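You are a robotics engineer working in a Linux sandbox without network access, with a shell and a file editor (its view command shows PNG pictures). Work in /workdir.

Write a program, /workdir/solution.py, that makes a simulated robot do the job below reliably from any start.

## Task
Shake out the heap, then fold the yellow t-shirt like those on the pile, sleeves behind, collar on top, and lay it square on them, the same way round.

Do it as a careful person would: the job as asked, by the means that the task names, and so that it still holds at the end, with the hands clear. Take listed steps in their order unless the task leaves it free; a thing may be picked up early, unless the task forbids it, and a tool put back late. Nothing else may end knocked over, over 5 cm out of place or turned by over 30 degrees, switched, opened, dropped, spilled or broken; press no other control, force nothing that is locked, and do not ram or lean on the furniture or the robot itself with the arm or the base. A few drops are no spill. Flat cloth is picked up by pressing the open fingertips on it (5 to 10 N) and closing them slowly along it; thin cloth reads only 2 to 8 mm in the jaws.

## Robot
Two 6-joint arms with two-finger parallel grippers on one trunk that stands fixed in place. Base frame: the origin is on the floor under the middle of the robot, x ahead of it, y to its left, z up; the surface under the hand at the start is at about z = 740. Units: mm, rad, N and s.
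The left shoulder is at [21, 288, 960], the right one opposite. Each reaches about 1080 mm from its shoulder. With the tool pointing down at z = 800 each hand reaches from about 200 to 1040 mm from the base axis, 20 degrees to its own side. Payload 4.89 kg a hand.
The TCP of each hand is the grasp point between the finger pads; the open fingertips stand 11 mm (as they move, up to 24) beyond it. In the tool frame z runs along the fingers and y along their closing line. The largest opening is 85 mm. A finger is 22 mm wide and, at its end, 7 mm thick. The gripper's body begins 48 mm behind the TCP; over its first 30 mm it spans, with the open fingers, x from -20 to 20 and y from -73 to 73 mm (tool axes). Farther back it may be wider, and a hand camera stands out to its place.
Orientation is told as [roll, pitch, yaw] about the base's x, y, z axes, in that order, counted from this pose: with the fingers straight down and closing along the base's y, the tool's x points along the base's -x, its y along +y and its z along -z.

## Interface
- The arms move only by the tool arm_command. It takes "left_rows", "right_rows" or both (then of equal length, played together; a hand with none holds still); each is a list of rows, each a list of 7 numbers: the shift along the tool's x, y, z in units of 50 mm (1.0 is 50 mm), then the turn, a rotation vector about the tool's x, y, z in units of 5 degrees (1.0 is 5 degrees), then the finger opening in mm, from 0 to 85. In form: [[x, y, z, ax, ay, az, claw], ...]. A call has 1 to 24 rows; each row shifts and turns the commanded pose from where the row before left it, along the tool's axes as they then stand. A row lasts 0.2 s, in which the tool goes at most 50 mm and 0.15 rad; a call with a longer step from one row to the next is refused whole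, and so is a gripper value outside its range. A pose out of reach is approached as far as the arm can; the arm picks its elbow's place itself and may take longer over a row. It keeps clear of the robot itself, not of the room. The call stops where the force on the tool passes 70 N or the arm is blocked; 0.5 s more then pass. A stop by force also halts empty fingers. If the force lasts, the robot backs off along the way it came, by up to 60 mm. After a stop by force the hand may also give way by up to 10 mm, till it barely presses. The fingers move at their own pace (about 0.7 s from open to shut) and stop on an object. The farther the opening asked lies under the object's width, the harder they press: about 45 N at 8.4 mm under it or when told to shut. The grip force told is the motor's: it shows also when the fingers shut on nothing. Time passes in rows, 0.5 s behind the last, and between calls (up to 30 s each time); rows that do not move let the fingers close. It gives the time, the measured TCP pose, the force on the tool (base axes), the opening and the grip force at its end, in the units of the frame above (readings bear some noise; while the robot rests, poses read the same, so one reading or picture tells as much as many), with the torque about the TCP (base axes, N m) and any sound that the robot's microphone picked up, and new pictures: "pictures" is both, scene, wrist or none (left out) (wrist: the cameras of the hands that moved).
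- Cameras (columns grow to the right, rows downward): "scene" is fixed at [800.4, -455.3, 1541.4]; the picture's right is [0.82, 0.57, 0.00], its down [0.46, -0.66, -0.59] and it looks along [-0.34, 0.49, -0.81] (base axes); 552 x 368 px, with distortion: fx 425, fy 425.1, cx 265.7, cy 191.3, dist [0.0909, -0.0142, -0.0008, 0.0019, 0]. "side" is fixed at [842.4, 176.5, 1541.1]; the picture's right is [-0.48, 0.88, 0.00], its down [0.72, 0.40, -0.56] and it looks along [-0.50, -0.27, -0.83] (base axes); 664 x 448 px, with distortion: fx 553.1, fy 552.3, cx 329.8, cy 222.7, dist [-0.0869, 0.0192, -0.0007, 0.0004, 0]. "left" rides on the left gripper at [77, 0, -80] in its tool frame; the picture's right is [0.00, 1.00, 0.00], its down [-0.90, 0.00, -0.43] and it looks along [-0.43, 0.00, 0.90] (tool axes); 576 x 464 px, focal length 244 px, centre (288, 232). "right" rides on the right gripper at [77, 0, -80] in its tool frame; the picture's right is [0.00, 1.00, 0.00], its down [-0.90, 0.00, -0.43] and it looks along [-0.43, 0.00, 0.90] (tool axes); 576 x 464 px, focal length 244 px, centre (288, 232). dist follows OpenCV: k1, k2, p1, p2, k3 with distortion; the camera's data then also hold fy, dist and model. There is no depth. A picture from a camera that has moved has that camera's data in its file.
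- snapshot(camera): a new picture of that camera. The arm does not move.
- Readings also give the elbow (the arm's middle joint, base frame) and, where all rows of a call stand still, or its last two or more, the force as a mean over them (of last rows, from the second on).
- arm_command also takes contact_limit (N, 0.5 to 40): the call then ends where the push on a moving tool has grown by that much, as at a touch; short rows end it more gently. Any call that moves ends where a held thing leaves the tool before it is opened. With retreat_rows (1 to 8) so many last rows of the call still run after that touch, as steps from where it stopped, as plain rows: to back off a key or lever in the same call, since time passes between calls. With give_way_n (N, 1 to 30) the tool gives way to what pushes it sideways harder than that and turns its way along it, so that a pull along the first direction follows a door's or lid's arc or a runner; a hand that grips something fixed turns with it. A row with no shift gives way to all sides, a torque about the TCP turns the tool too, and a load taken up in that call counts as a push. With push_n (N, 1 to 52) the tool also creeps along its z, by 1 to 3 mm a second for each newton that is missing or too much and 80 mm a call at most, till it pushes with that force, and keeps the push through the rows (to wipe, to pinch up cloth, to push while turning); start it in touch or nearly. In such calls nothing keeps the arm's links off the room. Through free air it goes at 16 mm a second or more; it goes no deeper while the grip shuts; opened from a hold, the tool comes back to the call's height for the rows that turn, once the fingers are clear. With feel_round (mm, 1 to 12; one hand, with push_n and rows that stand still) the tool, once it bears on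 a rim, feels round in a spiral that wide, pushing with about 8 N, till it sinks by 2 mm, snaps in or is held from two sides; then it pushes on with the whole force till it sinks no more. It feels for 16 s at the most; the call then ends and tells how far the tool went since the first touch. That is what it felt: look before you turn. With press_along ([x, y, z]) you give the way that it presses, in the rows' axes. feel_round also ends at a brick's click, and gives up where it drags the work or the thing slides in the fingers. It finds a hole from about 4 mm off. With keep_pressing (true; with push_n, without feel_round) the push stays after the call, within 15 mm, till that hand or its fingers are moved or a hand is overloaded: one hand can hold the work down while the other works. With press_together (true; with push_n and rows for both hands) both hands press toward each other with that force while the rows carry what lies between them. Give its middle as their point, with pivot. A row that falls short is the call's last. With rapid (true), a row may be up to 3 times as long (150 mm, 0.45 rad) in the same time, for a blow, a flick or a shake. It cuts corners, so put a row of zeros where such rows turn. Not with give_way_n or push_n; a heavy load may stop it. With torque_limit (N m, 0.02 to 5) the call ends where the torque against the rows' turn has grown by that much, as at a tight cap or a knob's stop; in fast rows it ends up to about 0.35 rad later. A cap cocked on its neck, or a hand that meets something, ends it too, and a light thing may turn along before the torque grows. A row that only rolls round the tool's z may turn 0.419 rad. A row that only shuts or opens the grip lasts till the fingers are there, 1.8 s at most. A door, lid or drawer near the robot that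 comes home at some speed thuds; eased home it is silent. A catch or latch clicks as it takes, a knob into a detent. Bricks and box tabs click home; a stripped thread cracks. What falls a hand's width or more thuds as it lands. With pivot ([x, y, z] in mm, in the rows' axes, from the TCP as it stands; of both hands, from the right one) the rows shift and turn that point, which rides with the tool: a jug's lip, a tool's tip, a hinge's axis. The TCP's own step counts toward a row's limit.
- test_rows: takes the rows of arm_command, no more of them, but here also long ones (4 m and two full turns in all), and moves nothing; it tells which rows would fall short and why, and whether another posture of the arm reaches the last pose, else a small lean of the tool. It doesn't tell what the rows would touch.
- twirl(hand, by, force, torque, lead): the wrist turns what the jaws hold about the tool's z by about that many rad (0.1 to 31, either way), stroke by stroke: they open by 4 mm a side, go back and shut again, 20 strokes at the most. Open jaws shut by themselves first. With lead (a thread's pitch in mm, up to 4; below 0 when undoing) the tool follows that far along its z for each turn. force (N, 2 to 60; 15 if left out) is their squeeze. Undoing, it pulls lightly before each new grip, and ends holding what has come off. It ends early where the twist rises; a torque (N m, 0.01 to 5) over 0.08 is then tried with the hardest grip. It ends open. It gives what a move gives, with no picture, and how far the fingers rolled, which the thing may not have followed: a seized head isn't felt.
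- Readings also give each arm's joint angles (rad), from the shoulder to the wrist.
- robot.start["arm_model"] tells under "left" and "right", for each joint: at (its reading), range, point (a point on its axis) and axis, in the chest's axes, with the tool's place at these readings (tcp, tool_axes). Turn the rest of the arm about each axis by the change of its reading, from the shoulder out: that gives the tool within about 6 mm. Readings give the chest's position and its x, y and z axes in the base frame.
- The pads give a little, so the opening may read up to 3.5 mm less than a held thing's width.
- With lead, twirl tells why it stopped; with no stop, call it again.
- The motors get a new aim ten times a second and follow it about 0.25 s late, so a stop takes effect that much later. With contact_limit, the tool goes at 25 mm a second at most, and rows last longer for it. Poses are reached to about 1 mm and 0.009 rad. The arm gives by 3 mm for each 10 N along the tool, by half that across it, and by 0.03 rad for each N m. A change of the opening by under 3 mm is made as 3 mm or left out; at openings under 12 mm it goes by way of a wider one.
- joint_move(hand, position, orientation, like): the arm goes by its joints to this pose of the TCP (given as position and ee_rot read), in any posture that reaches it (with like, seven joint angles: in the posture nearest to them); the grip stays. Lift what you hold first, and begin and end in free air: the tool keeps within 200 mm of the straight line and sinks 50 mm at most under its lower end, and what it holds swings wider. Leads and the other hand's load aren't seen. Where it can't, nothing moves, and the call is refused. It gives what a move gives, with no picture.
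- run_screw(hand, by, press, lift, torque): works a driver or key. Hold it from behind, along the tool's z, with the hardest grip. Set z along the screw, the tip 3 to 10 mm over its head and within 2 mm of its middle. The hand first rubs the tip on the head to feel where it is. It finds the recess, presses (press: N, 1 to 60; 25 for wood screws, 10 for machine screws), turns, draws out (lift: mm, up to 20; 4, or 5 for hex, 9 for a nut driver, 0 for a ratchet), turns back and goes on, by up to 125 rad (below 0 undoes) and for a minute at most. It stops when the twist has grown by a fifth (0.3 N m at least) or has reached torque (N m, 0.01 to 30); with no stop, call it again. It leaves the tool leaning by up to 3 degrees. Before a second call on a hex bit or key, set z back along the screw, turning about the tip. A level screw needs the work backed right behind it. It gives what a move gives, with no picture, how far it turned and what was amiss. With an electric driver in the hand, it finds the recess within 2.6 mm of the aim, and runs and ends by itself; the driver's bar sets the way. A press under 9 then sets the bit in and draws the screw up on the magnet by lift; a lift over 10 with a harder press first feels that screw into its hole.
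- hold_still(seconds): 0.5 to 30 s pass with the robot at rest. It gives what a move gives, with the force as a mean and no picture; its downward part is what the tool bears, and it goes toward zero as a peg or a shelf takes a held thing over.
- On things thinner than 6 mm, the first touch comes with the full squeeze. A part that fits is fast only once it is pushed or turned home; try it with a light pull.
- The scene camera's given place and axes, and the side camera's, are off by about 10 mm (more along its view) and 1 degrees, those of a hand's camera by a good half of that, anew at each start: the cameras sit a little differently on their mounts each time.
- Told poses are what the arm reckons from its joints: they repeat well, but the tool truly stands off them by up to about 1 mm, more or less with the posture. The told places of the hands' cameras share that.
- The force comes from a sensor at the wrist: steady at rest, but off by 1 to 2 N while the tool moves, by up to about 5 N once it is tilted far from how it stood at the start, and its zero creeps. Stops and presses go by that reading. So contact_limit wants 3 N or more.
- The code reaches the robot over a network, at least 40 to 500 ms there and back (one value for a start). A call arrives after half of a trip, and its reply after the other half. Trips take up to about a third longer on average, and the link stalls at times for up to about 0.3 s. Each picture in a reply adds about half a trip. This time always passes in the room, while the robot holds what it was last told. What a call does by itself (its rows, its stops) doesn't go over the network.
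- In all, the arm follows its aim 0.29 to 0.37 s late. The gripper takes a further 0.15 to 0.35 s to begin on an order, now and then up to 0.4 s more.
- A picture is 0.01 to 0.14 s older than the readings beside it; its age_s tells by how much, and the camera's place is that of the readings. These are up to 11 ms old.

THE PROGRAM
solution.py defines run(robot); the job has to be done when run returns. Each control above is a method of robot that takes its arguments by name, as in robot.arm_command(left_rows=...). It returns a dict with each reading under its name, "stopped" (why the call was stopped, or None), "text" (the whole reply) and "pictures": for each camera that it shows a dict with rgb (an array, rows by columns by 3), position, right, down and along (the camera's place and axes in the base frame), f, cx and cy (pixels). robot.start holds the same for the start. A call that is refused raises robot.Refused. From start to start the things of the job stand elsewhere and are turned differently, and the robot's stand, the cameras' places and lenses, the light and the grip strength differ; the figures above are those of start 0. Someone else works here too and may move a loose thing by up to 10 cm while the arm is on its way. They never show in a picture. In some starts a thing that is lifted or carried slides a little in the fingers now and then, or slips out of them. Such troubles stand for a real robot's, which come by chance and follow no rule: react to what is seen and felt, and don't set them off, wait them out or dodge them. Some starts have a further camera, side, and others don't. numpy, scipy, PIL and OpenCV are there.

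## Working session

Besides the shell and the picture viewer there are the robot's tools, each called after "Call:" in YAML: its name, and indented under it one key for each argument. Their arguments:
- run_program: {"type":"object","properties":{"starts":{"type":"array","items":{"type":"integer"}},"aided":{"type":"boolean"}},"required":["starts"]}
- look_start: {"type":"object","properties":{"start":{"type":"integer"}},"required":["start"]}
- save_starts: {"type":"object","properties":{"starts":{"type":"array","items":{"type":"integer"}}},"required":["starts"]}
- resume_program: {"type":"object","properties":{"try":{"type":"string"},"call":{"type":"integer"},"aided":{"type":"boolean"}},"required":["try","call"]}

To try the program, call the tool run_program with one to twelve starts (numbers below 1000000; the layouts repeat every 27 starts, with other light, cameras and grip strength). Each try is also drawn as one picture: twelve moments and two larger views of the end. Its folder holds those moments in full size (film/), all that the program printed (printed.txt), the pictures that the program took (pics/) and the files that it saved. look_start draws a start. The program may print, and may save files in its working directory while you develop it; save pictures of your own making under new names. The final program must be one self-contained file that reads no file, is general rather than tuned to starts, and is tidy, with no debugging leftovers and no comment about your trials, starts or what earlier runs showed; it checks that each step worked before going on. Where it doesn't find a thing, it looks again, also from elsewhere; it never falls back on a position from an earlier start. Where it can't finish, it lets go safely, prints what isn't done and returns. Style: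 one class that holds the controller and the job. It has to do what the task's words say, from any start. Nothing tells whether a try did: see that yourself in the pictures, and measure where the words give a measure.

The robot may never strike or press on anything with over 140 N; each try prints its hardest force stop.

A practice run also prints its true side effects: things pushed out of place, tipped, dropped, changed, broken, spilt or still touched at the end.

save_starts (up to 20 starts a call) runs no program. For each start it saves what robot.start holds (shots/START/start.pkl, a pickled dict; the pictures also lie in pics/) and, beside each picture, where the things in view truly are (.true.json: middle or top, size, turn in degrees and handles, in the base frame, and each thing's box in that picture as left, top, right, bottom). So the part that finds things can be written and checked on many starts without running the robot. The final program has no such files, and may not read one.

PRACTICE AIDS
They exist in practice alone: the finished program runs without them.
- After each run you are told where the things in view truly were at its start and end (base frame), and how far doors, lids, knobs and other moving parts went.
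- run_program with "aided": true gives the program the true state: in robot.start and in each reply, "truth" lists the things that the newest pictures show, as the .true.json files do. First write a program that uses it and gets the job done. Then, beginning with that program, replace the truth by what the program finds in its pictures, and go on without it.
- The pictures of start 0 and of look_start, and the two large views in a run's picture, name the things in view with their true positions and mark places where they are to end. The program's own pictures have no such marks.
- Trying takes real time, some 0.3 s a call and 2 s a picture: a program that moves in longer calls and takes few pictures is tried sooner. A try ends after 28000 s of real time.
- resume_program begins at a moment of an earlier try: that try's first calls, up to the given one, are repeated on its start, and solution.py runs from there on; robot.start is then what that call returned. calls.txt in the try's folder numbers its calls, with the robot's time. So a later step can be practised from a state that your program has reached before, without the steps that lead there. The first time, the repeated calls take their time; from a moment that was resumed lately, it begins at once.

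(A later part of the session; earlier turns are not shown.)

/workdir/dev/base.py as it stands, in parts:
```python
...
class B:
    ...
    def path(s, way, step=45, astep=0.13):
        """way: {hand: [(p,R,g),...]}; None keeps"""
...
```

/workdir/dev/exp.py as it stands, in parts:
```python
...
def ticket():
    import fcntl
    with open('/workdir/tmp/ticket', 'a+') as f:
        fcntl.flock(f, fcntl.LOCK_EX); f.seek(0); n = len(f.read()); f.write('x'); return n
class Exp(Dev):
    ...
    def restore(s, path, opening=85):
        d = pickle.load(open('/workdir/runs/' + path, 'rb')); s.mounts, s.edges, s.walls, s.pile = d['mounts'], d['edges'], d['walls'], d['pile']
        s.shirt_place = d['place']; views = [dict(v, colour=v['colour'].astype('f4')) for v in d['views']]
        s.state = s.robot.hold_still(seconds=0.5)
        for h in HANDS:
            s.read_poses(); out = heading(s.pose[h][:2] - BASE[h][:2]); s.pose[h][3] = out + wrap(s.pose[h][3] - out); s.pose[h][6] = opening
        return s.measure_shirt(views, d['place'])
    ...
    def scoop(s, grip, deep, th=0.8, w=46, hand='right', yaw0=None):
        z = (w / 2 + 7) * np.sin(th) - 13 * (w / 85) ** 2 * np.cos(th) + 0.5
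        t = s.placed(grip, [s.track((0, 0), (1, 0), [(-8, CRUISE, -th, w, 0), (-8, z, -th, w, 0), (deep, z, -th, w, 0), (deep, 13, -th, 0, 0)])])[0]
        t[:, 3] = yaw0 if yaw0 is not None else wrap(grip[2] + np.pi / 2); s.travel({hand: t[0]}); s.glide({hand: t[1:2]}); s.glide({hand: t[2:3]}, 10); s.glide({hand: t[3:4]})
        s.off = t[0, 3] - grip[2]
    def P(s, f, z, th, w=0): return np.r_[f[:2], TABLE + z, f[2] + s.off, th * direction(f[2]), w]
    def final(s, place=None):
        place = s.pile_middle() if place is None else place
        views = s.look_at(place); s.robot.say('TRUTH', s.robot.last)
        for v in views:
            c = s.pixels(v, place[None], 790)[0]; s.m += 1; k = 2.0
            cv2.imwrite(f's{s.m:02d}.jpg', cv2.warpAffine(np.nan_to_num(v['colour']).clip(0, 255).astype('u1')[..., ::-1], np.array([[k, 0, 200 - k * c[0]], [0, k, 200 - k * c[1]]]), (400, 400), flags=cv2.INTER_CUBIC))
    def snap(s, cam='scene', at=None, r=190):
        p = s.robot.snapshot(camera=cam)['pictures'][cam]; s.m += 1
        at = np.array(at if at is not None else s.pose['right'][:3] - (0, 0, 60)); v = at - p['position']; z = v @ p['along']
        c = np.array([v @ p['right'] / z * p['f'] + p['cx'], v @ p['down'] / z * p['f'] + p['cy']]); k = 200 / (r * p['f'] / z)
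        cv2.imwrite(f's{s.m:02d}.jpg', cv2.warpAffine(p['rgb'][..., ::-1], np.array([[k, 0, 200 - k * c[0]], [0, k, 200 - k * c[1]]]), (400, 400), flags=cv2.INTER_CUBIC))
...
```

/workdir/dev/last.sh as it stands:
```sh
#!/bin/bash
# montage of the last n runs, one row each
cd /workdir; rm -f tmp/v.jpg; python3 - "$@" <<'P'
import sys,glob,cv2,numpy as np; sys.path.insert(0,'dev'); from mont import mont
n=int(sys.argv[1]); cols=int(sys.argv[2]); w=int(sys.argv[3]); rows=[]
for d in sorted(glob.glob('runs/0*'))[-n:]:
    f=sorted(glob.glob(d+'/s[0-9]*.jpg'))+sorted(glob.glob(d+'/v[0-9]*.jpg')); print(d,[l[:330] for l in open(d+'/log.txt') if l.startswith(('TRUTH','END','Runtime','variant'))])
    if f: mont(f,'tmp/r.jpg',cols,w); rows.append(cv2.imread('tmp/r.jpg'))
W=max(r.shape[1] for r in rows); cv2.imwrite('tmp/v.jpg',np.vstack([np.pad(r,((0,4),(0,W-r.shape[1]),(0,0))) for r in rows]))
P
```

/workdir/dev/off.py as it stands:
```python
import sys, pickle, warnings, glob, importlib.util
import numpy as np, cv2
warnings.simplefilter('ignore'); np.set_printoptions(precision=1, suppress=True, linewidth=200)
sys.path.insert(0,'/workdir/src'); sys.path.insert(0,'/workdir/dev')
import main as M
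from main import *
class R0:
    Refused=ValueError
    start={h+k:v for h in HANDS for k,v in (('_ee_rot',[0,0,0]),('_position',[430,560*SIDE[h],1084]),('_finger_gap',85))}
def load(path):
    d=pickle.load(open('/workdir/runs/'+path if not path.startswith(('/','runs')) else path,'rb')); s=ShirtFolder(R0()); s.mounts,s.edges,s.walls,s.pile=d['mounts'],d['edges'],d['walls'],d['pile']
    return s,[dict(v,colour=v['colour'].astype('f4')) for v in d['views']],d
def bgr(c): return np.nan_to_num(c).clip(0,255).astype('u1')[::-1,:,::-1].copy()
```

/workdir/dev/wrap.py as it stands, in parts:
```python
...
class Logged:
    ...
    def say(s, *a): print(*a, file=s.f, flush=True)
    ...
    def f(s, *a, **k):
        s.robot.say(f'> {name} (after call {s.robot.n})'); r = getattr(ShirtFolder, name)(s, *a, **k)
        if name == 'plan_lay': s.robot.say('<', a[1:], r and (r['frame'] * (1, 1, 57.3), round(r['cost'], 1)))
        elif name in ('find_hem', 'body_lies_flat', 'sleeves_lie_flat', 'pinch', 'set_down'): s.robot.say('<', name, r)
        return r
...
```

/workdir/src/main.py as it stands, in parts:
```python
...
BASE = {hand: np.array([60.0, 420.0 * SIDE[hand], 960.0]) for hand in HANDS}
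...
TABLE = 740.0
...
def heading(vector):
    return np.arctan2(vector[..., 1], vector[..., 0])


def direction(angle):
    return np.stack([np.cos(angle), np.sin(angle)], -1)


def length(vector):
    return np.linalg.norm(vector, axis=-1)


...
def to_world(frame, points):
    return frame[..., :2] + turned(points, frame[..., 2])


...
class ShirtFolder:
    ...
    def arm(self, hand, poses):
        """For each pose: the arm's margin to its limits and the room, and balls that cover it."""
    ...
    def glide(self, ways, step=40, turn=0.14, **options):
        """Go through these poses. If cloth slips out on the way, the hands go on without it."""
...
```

View /workdir/tmp/v.jpg

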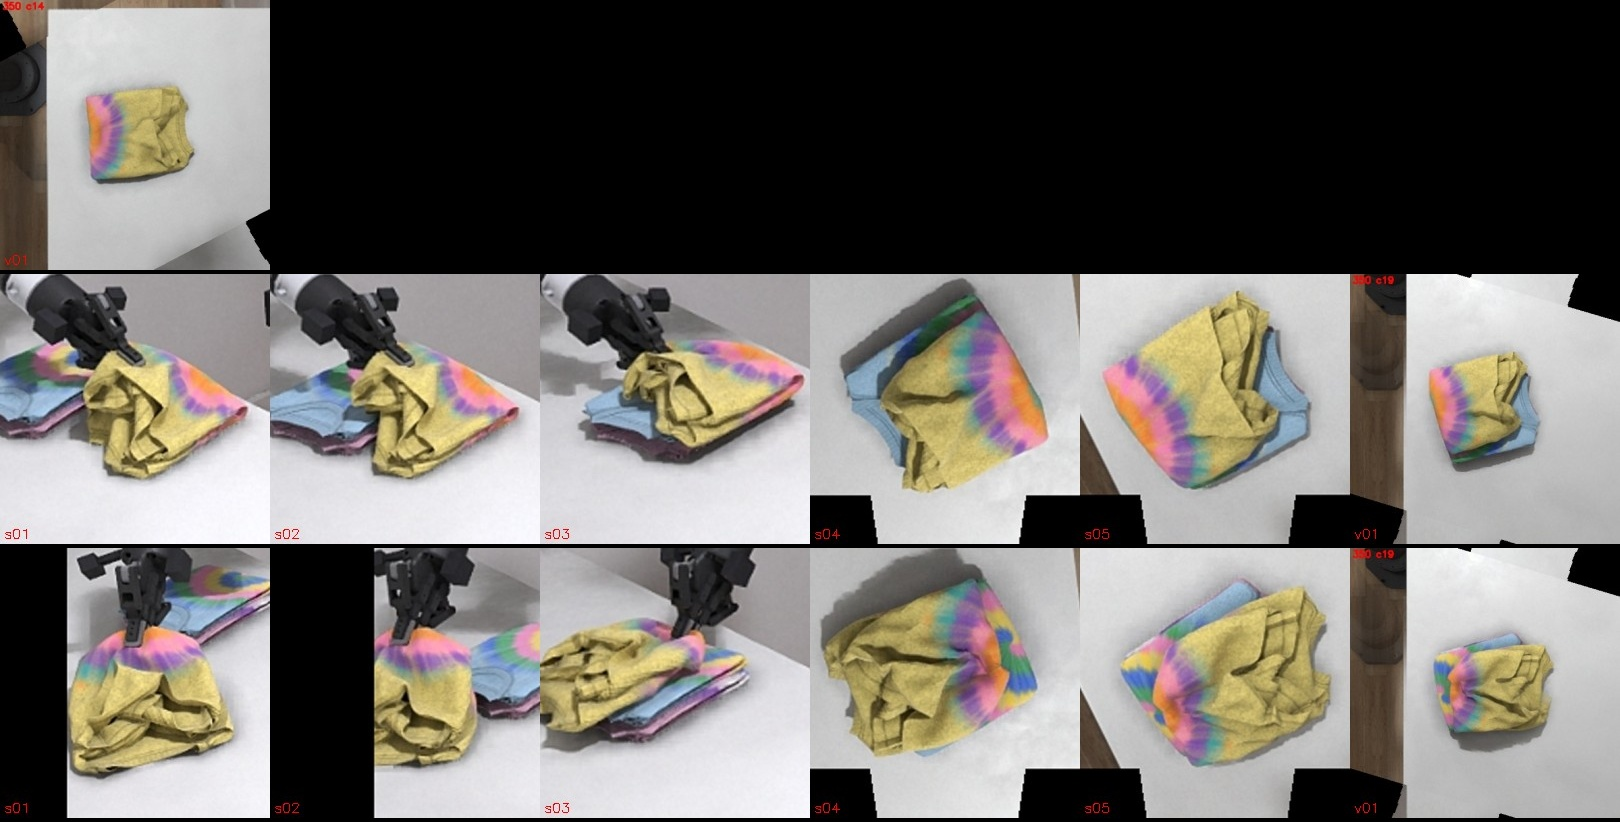

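```bash
cd /workdir
cat > dev/x2.py <<'E'
def run(robot):
    warnings.simplefilter('ignore'); r = Logged(robot); n = ticket(); s = Exp(r); r.say('variant', n); s.slack = 100
    try:
        shape = s.restore('010_start350/v09.pkl'); fold = np.array([663, -143.2, np.radians(3.6)]); P = s.pile['frame']
        sub = lambda f, x, y, a: np.r_[to_world(f, (x, y)), f[2] + a]
        G = lambda *p, step=30: s.glide({'right': list(p)}, step)
        s.scoop(fold, 62); A = np.array([730, 30, -np.pi / 2]); at = np.array([740, -150, 780])
        G(s.P(np.r_[715, -50, -0.7], 13, 0.8), s.P(A, 13, 0.8)); s.snap(at=at, r=240)
        h = [135, 90][n]
        G(s.P(sub(A, 25, 0, 0), 70, 0.6), s.P(sub(A, 85, 0, 0), h - 10, 0.3), s.P(sub(A, 165, 0, 0), h, -0.2 - 0.2 * n)); s.snap(at=at, r=240)
        G(s.P(sub(A, 245, 0, 0), h - 25, -0.6), s.P(sub(A, 315, 0, 0), 55, -0.8), s.P(sub(A, 350, 0, 0), 25, -0.8)); s.snap(at=at, r=240)
        s.off -= np.pi; Q = P + (0, 0, 0); s.off -= 2 * np.pi * round((s.P(Q, 0, 0)[3] + np.pi / 2 - s.pose['right'][3]) / 2 / np.pi)
        G(s.P(sub(P, 320, 130, 0.8), 20, 0.8), s.P(sub(P, 315, 40, 0.3), 25, 0.8), s.P(sub(P, 310, -15, 0), 45, 0.8)); s.snap()
        G(s.P(sub(P, 290, -20, 0), 72, 0.9), s.P(sub(P, 200, -15, 0), 68, 0.9), s.P(sub(P, 110, 0, 0), 60, 0.8), s.P(sub(P, 52, 0, 0), 56, 0.8)); s.snap()
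        G(s.P(sub(P, 52, 0, 0), 62, 0.8, 30)); G(s.P(sub(P, -5, 0, 0), 62, 0.7, 30), s.P(sub(P, -15, 0, 0), 160, 0.4, 30))
        s.final()
    except Exception: r.say(traceback.format_exc()); print(traceback.format_exc()[-300:])
    r.say('END real', round(time.time() - r.t0))
E
cat src/main.py dev/wrap.py dev/exp.py dev/x2.py > solution.py; : > tmp/ticket
```

```text
(no output)
```

Call:
resume_program:
  try: "010_start350"
  call: 122
  aided: true

```text
start 350: the program ran to its end; ended at 243 s after 6 calls; force stops 0; side effects: tee is still touched; picture: runs/022_start350/film.png
truly, at the start (base frame, mm): yellow tie-dyed t-shirt middle [811.0, -11.0, 774.0], its own corners (two of the hem, then the upper outer ends) [[887.0, -36.0, 742.0], [817.0, -18.0, 741.0], [805.0, 98.0, 741.0], [830.0, -103.0, 741.0]], the middle of its top edge [740.0, 45.0, 748.0], 20% lying open; folded blue t-shirt middle [587.0, -581.0, 771.0], turned -76.0 degrees; folded pink t-shirt middle [594.0, -573.0, 750.0], turned -77.0 degrees
truly, at the end (base frame, mm): yellow tie-dyed t-shirt middle [742.0, -26.0, 755.0], its own corners (two of the hem, then the upper outer ends) [[719.0, -117.0, 759.0], [829.0, -95.0, 757.0], [745.0, -32.0, 747.0], [725.0, -40.0, 758.0]], the middle of its top edge [774.0, -136.0, 742.0], 27% lying open; left rail board middle [737.0, -55.0, 487.0], turned -90.0 degrees; bangle stand foot middle [735.0, -105.0, 345.0], turned -90.0 degrees
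}, step)
                            ~~~~~~~^^^^^^^^^^^^^^^^^^^^^^^^^^
  File "solution.py", line 253, in glide
    if self.command(part, **options):
       ~~~~~~~~~~~~^^^^^^^^^^^^^^^^^
  File "solution.py", line 230, in command
    raise RuntimeError(stopped)
RuntimeError: a pose was out of reach
```

```bash
cd /workdir; dev/last.sh 1 4 400
```

```text
runs/022_start350 ['variant 0\n', 'RuntimeError: a pose was out of reach\n', 'END real 79\n']Traceback (most recent call last):
  File "<stdin>", line 6, in <module>
ValueError: max() iterable argument is empty
```

View /workdir/tmp/v.jpg

```text
The path /workdir/tmp/v.jpg does not exist. Please provide a valid path.
```

```bash
cd /workdir; grep -h "out of reach," runs/022*/log.txt runs/019*/log.txt | cut -c1-420; grep '^#' runs/022*/log.txt | cut -c1-100; python3 - <<'E'
import sys; sys.path.insert(0,'dev')
from off import *
s,v,d=load('010_start350/v09.pkl')
for p in ([715,-50,753,-0.7+1.57,*(0.8*direction(-0.7)),0],[730,30,753,0,0,-0.8,0],[730,-20,753,0,0,-0.8,0],[730,30,753,0,0,-0.6,0],[650,30,753,0,0,-0.8,0]):
    print(p,s.arm('right',np.array([p],float))[0])
E
```

```text
#6 t=243 real=53 n=22 r [729, 43, 770] g=5.2 F=3  right hand out of reach, approached as far as the arm can: row 22 (row 22: joint 3 at its end (1 is at the shoulder); short by 6.0 mm and 0.052 rad)
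#15 t=253 real=3 n=12 l [430, 560, 1084] g=85.3 F=1 r [719, -138, 901] g=46.3 F=3 rapid  right hand out of reach, approached as far as the arm can: row 12 (row 12: joint 3 at its end (1 is at the shoulder); short by 7.0 mm and 0.07 rad)
#2 t=232 real=2 n=12 l [430, 560, 1085] g=85.3 F=1 r [638, -144, 897] g=46.0 F=2 rapid 
#3 t=234 real=1 n=4 r [638, -144, 776] g=46.0 F=2 
#4 t=236 real=8 n=8 r [708, -139, 776] g=46.0 F=1 
#5 t=238 real=13 n=1 r [708, -139, 770] g=5.7 F=1 
#6 t=243 real=53 n=22 r [729, 43, 770] g=5.2 F=3  right hand out of reach, approached as far as the 
[715, -50, 753, 0.8700000000000001, np.float64(0.6118737498275908), np.float64(-0.5153741497901528), 0] [32.8]
[730, 30, 753, 0, 0, -0.8, 0] [-30.]
[730, -20, 753, 0, 0, -0.8, 0] [5.7]
[730, 30, 753, 0, 0, -0.6, 0] [4.7]
[650, 30, 753, 0, 0, -0.8, 0] [24.8]
```

```bash
cd /workdir; python3 - <<'E'
s=open('dev/exp.py').read()
s=s.replace("""    def P(s, f, z, th, w=0): return np.r_[f[:2], TABLE + z, f[2] + s.off, th * direction(f[2]), w]
""","""    def P(s, f, z, th, w=0, hand='right'):
        p = np.r_[f[:2], TABLE + z, f[2] + s.off, th * direction(f[2]), w]; out = direction(heading(f[:2] - BASE[hand][:2]))
        if length(f[:2] - BASE[hand][:2]) < 600: return p
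        for k in np.arange(0, 1, 0.05):
            q = p.copy(); q[4:6] = p[4:6] * (1 - k) + k * out
            if s.arm(hand, q[None])[0][0] > -3: break
        else: return p
        if k: s.robot.say('leaned', k)
        return q
""")
open('dev/exp.py','w').write(s)
E
sed -i 's/A = np.array(\[730, 30,/A = np.array([690, 30,/; s/np.r_\[715, -50, -0.7\]/np.r_[690, -50, -0.7]/; s/at = np.array(\[740, -150/at = np.array([700, -150/' dev/x2.py
cat src/main.py dev/wrap.py dev/exp.py dev/x2.py > solution.py; : > tmp/ticket
```

```text
(no output)
```

Call:
resume_program:
  try: "010_start350"
  call: 122
  aided: true

```text
start 350: the program ran to its end; ended at 268 s after 23 calls; force stops 0; side effects: none; picture: runs/023_start350/film.png
truly, at the start (base frame, mm): yellow tie-dyed t-shirt middle [811.0, -11.0, 774.0], its own corners (two of the hem, then the upper outer ends) [[887.0, -36.0, 742.0], [817.0, -18.0, 741.0], [805.0, 98.0, 741.0], [830.0, -103.0, 741.0]], the middle of its top edge [740.0, 45.0, 748.0], 20% lying open; folded blue t-shirt middle [587.0, -581.0, 771.0], turned -76.0 degrees; folded pink t-shirt middle [594.0, -573.0, 750.0], turned -77.0 degrees
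truly, at the end (base frame, mm): yellow tie-dyed t-shirt middle [588.0, -572.0, 791.0], its own corners (two of the hem, then the upper outer ends) [[625.0, -519.0, 767.0], [680.0, -613.0, 750.0], [599.0, -572.0, 804.0], [594.0, -549.0, 805.0]], the middle of its top edge [662.0, -559.0, 742.0], 26% lying open; folded blue t-shirt middle [500.0, -612.0, 771.0], turned -72.0 degrees; folded pink t-shirt middle [543.0, -591.0, 750.0], turned -76.0 degrees
```

```bash
cd /workdir; dev/last.sh 1 4 400; grep -h leaned $(ls -d runs/0*|tail -1)/log.txt
```

```text
runs/023_start350 ['variant 0\n', "TRUTH {'name': 'yellow tie-dyed t-shirt', 'centre': [588.0, -572.0, 791.0], 'corners': [[480.0, -504.0, 797.0], [521.0, -683.0, 798.0], [715.0, -623.0, 755.0], [664.0, -486.0, 756.0]], 'top_z': 822.0, 'own_corners': [[625.0, -519.0, 767.0], [680.0, -613.0, 750.0], [599.0, -572.0, 804.0], [594.0, -549.0, 805.0]], 'lies_open': 0.2", 'END real 291\n']
```

View /workdir/tmp/v.jpg

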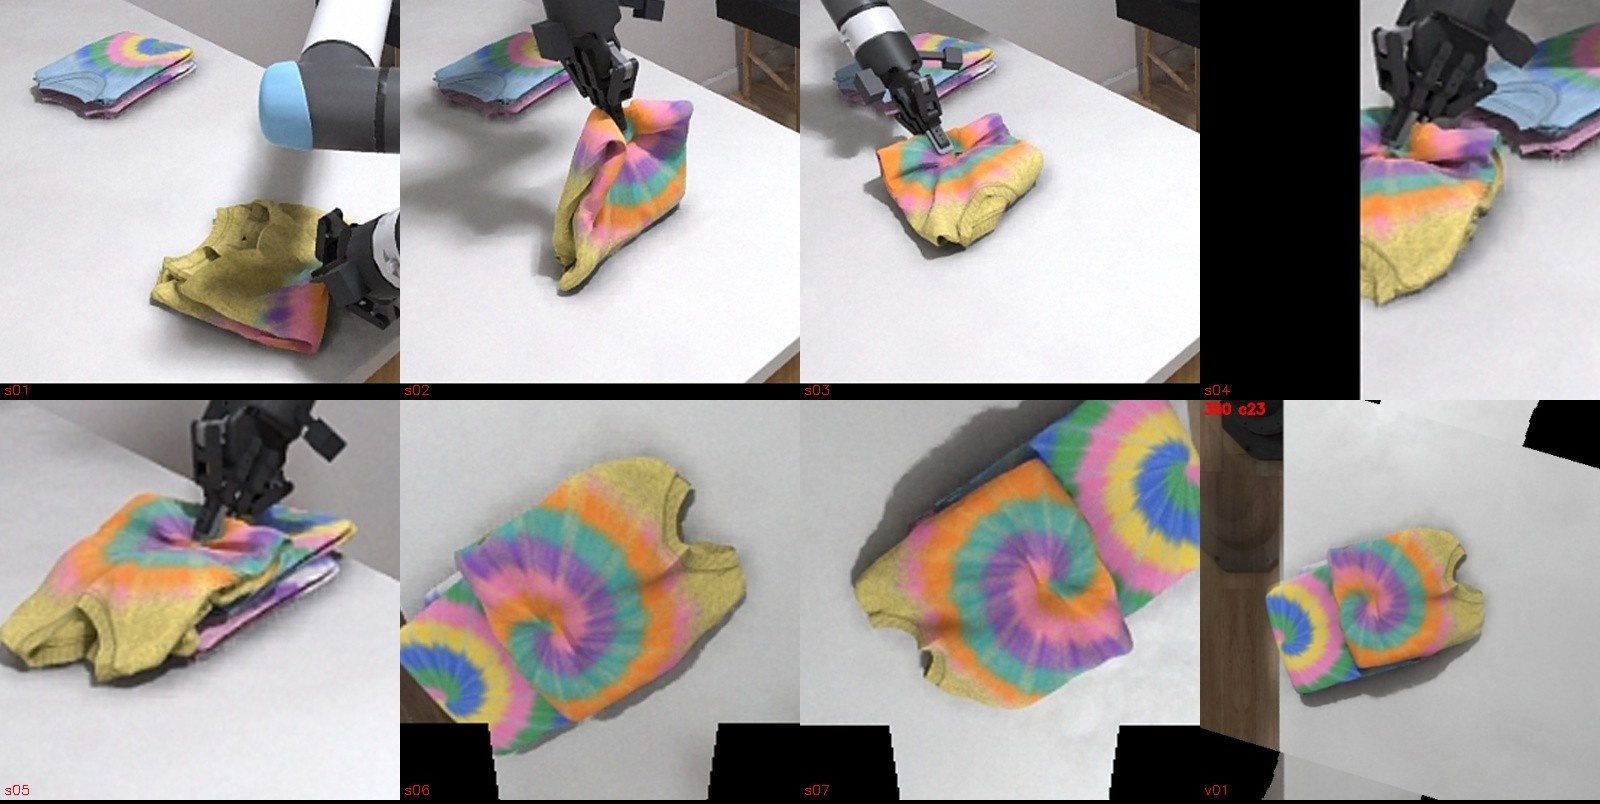

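```bash
cd /workdir; cat > dev/x2.py <<'E'
def run(robot):
    warnings.simplefilter('ignore'); r = Logged(robot); n = ticket(); s = Exp(r); r.say('variant', n); s.slack = 100
    try:
        shape = s.restore('010_start350/v09.pkl'); fold = np.array([663, -143.2, np.radians(3.6)]); P = s.pile['frame']
        sub = lambda f, x, y, a: np.r_[to_world(f, (x, y)), f[2] + a]
        G = lambda *p, step=35: s.glide({'right': list(p)}, step)
        deep = [62, 48][n]; e = deep - 62
        s.scoop(fold, deep); A = np.array([690, 30, -np.pi / 2]); at = np.array([700, -150, 780])
        h = [85, 105][n]
        G(s.P(np.r_[690, -50, -0.7], 13, 0.8), s.P(A, 13, 0.8), s.P(sub(A, 20, 0, 0), 55, 0.5), s.P(sub(A, 70, 0, 0), h - 5, -0.1), s.P(sub(A, 150, 0, 0), h, -0.6)); s.snap(at=at, r=240)
        G(s.P(sub(A, 245, 0, 0), h - 10, -0.8), s.P(sub(A, 315 - 2 * e, 0, 0), 50, -0.8), s.P(sub(A, 345 - 2 * e, 0, 0), 30, -0.8)); s.snap(at=at, r=240)
        s.off -= np.pi; Q = P + (0, 0, 0); s.off -= 2 * np.pi * round((s.P(Q, 0, 0)[3] + np.pi / 2 - s.pose['right'][3]) / 2 / np.pi)
        H = [115, 140][n]
        G(s.P(sub(P, 320, 130, 0.8), 25, 0.8), s.P(sub(P, 315, 40, 0.3), 30, 0.8), s.P(sub(P, 310, -15, 0), 50, 0.8), s.P(sub(P, 270, -20, 0), H - 25, 0.8), s.P(sub(P, 200, -12, 0), H, 0.8)); s.snap()
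        G(s.P(sub(P, 130 + e, -4, 0), H, 0.8), s.P(sub(P, 85 + e, 0, 0), 95, 0.8), s.P(sub(P, 52 + e, 0, 0), 58, 0.8)); s.snap()
        G(s.P(sub(P, 52 + e, 0, 0), 62, 0.8, 30)); G(s.P(sub(P, -5, 0, 0), 62, 0.7, 30), s.P(sub(P, -15, 0, 0), 160, 0.4, 30))
        s.final()
    except Exception: r.say(traceback.format_exc()); print(traceback.format_exc()[-300:])
    r.say('END real', round(time.time() - r.t0))
E
cat src/main.py dev/wrap.py dev/exp.py dev/x2.py > solution.py; : > tmp/ticket
```

```text
(no output)
```

Call:
resume_program:
  try: "010_start350"
  call: 122
  aided: true

```text
start 350: the program ran to its end; ended at 267 s after 22 calls; force stops 0; side effects: none; picture: runs/024_start350/film.png
truly, at the start (base frame, mm): yellow tie-dyed t-shirt middle [811.0, -11.0, 774.0], its own corners (two of the hem, then the upper outer ends) [[887.0, -36.0, 742.0], [817.0, -18.0, 741.0], [805.0, 98.0, 741.0], [830.0, -103.0, 741.0]], the middle of its top edge [740.0, 45.0, 748.0], 20% lying open; folded blue t-shirt middle [587.0, -581.0, 771.0], turned -76.0 degrees; folded pink t-shirt middle [594.0, -573.0, 750.0], turned -77.0 degrees
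truly, at the end (base frame, mm): yellow tie-dyed t-shirt middle [608.0, -576.0, 800.0], its own corners (two of the hem, then the upper outer ends) [[674.0, -529.0, 785.0], [702.0, -621.0, 789.0], [619.0, -574.0, 817.0], [611.0, -552.0, 809.0]], the middle of its top edge [704.0, -556.0, 763.0], 26% lying open; folded blue t-shirt middle [586.0, -581.0, 771.0], turned -76.0 degrees; folded pink t-shirt middle [594.0, -573.0, 750.0], turned -77.0 degrees
```

Call:
resume_program:
  try: "010_start350"
  call: 122
  aided: true

```text
start 350: the program ran to its end; ended at 268 s after 22 calls; force stops 0; side effects: none; picture: runs/025_start350/film.png
truly, at the start (base frame, mm): yellow tie-dyed t-shirt middle [811.0, -11.0, 774.0], its own corners (two of the hem, then the upper outer ends) [[887.0, -36.0, 742.0], [817.0, -18.0, 741.0], [805.0, 98.0, 741.0], [830.0, -103.0, 741.0]], the middle of its top edge [740.0, 45.0, 748.0], 20% lying open; folded blue t-shirt middle [587.0, -581.0, 771.0], turned -76.0 degrees; folded pink t-shirt middle [594.0, -573.0, 750.0], turned -77.0 degrees
truly, at the end (base frame, mm): yellow tie-dyed t-shirt middle [584.0, -579.0, 799.0], its own corners (two of the hem, then the upper outer ends) [[653.0, -530.0, 784.0], [669.0, -626.0, 788.0], [588.0, -581.0, 817.0], [588.0, -559.0, 806.0]], the middle of its top edge [686.0, -565.0, 783.0], 28% lying open; folded blue t-shirt middle [587.0, -581.0, 771.0], turned -76.0 degrees; folded pink t-shirt middle [594.0, -573.0, 750.0], turned -77.0 degrees
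```

```bash
cd /workdir; dev/last.sh 2 7 280
```

```text
runs/024_start350 ['variant 0\n', "TRUTH {'name': 'yellow tie-dyed t-shirt', 'centre': [608.0, -576.0, 800.0], 'corners': [[526.0, -509.0, 800.0], [533.0, -683.0, 796.0], [737.0, -635.0, 790.0], [703.0, -480.0, 775.0]], 'top_z': 827.0, 'own_corners': [[674.0, -529.0, 785.0], [702.0, -621.0, 789.0], [619.0, -574.0, 817.0], [611.0, -552.0, 809.0]], 'lies_open': 0.2", 'END real 225\n']
runs/025_start350 ['variant 1\n', "TRUTH {'name': 'yellow tie-dyed t-shirt', 'centre': [584.0, -579.0, 799.0], 'corners': [[476.0, -506.0, 793.0], [510.0, -686.0, 801.0], [716.0, -633.0, 790.0], [676.0, -486.0, 788.0]], 'top_z': 826.0, 'own_corners': [[653.0, -530.0, 784.0], [669.0, -626.0, 788.0], [588.0, -581.0, 817.0], [588.0, -559.0, 806.0]], 'lies_open': 0.2", 'END real 224\n']
```

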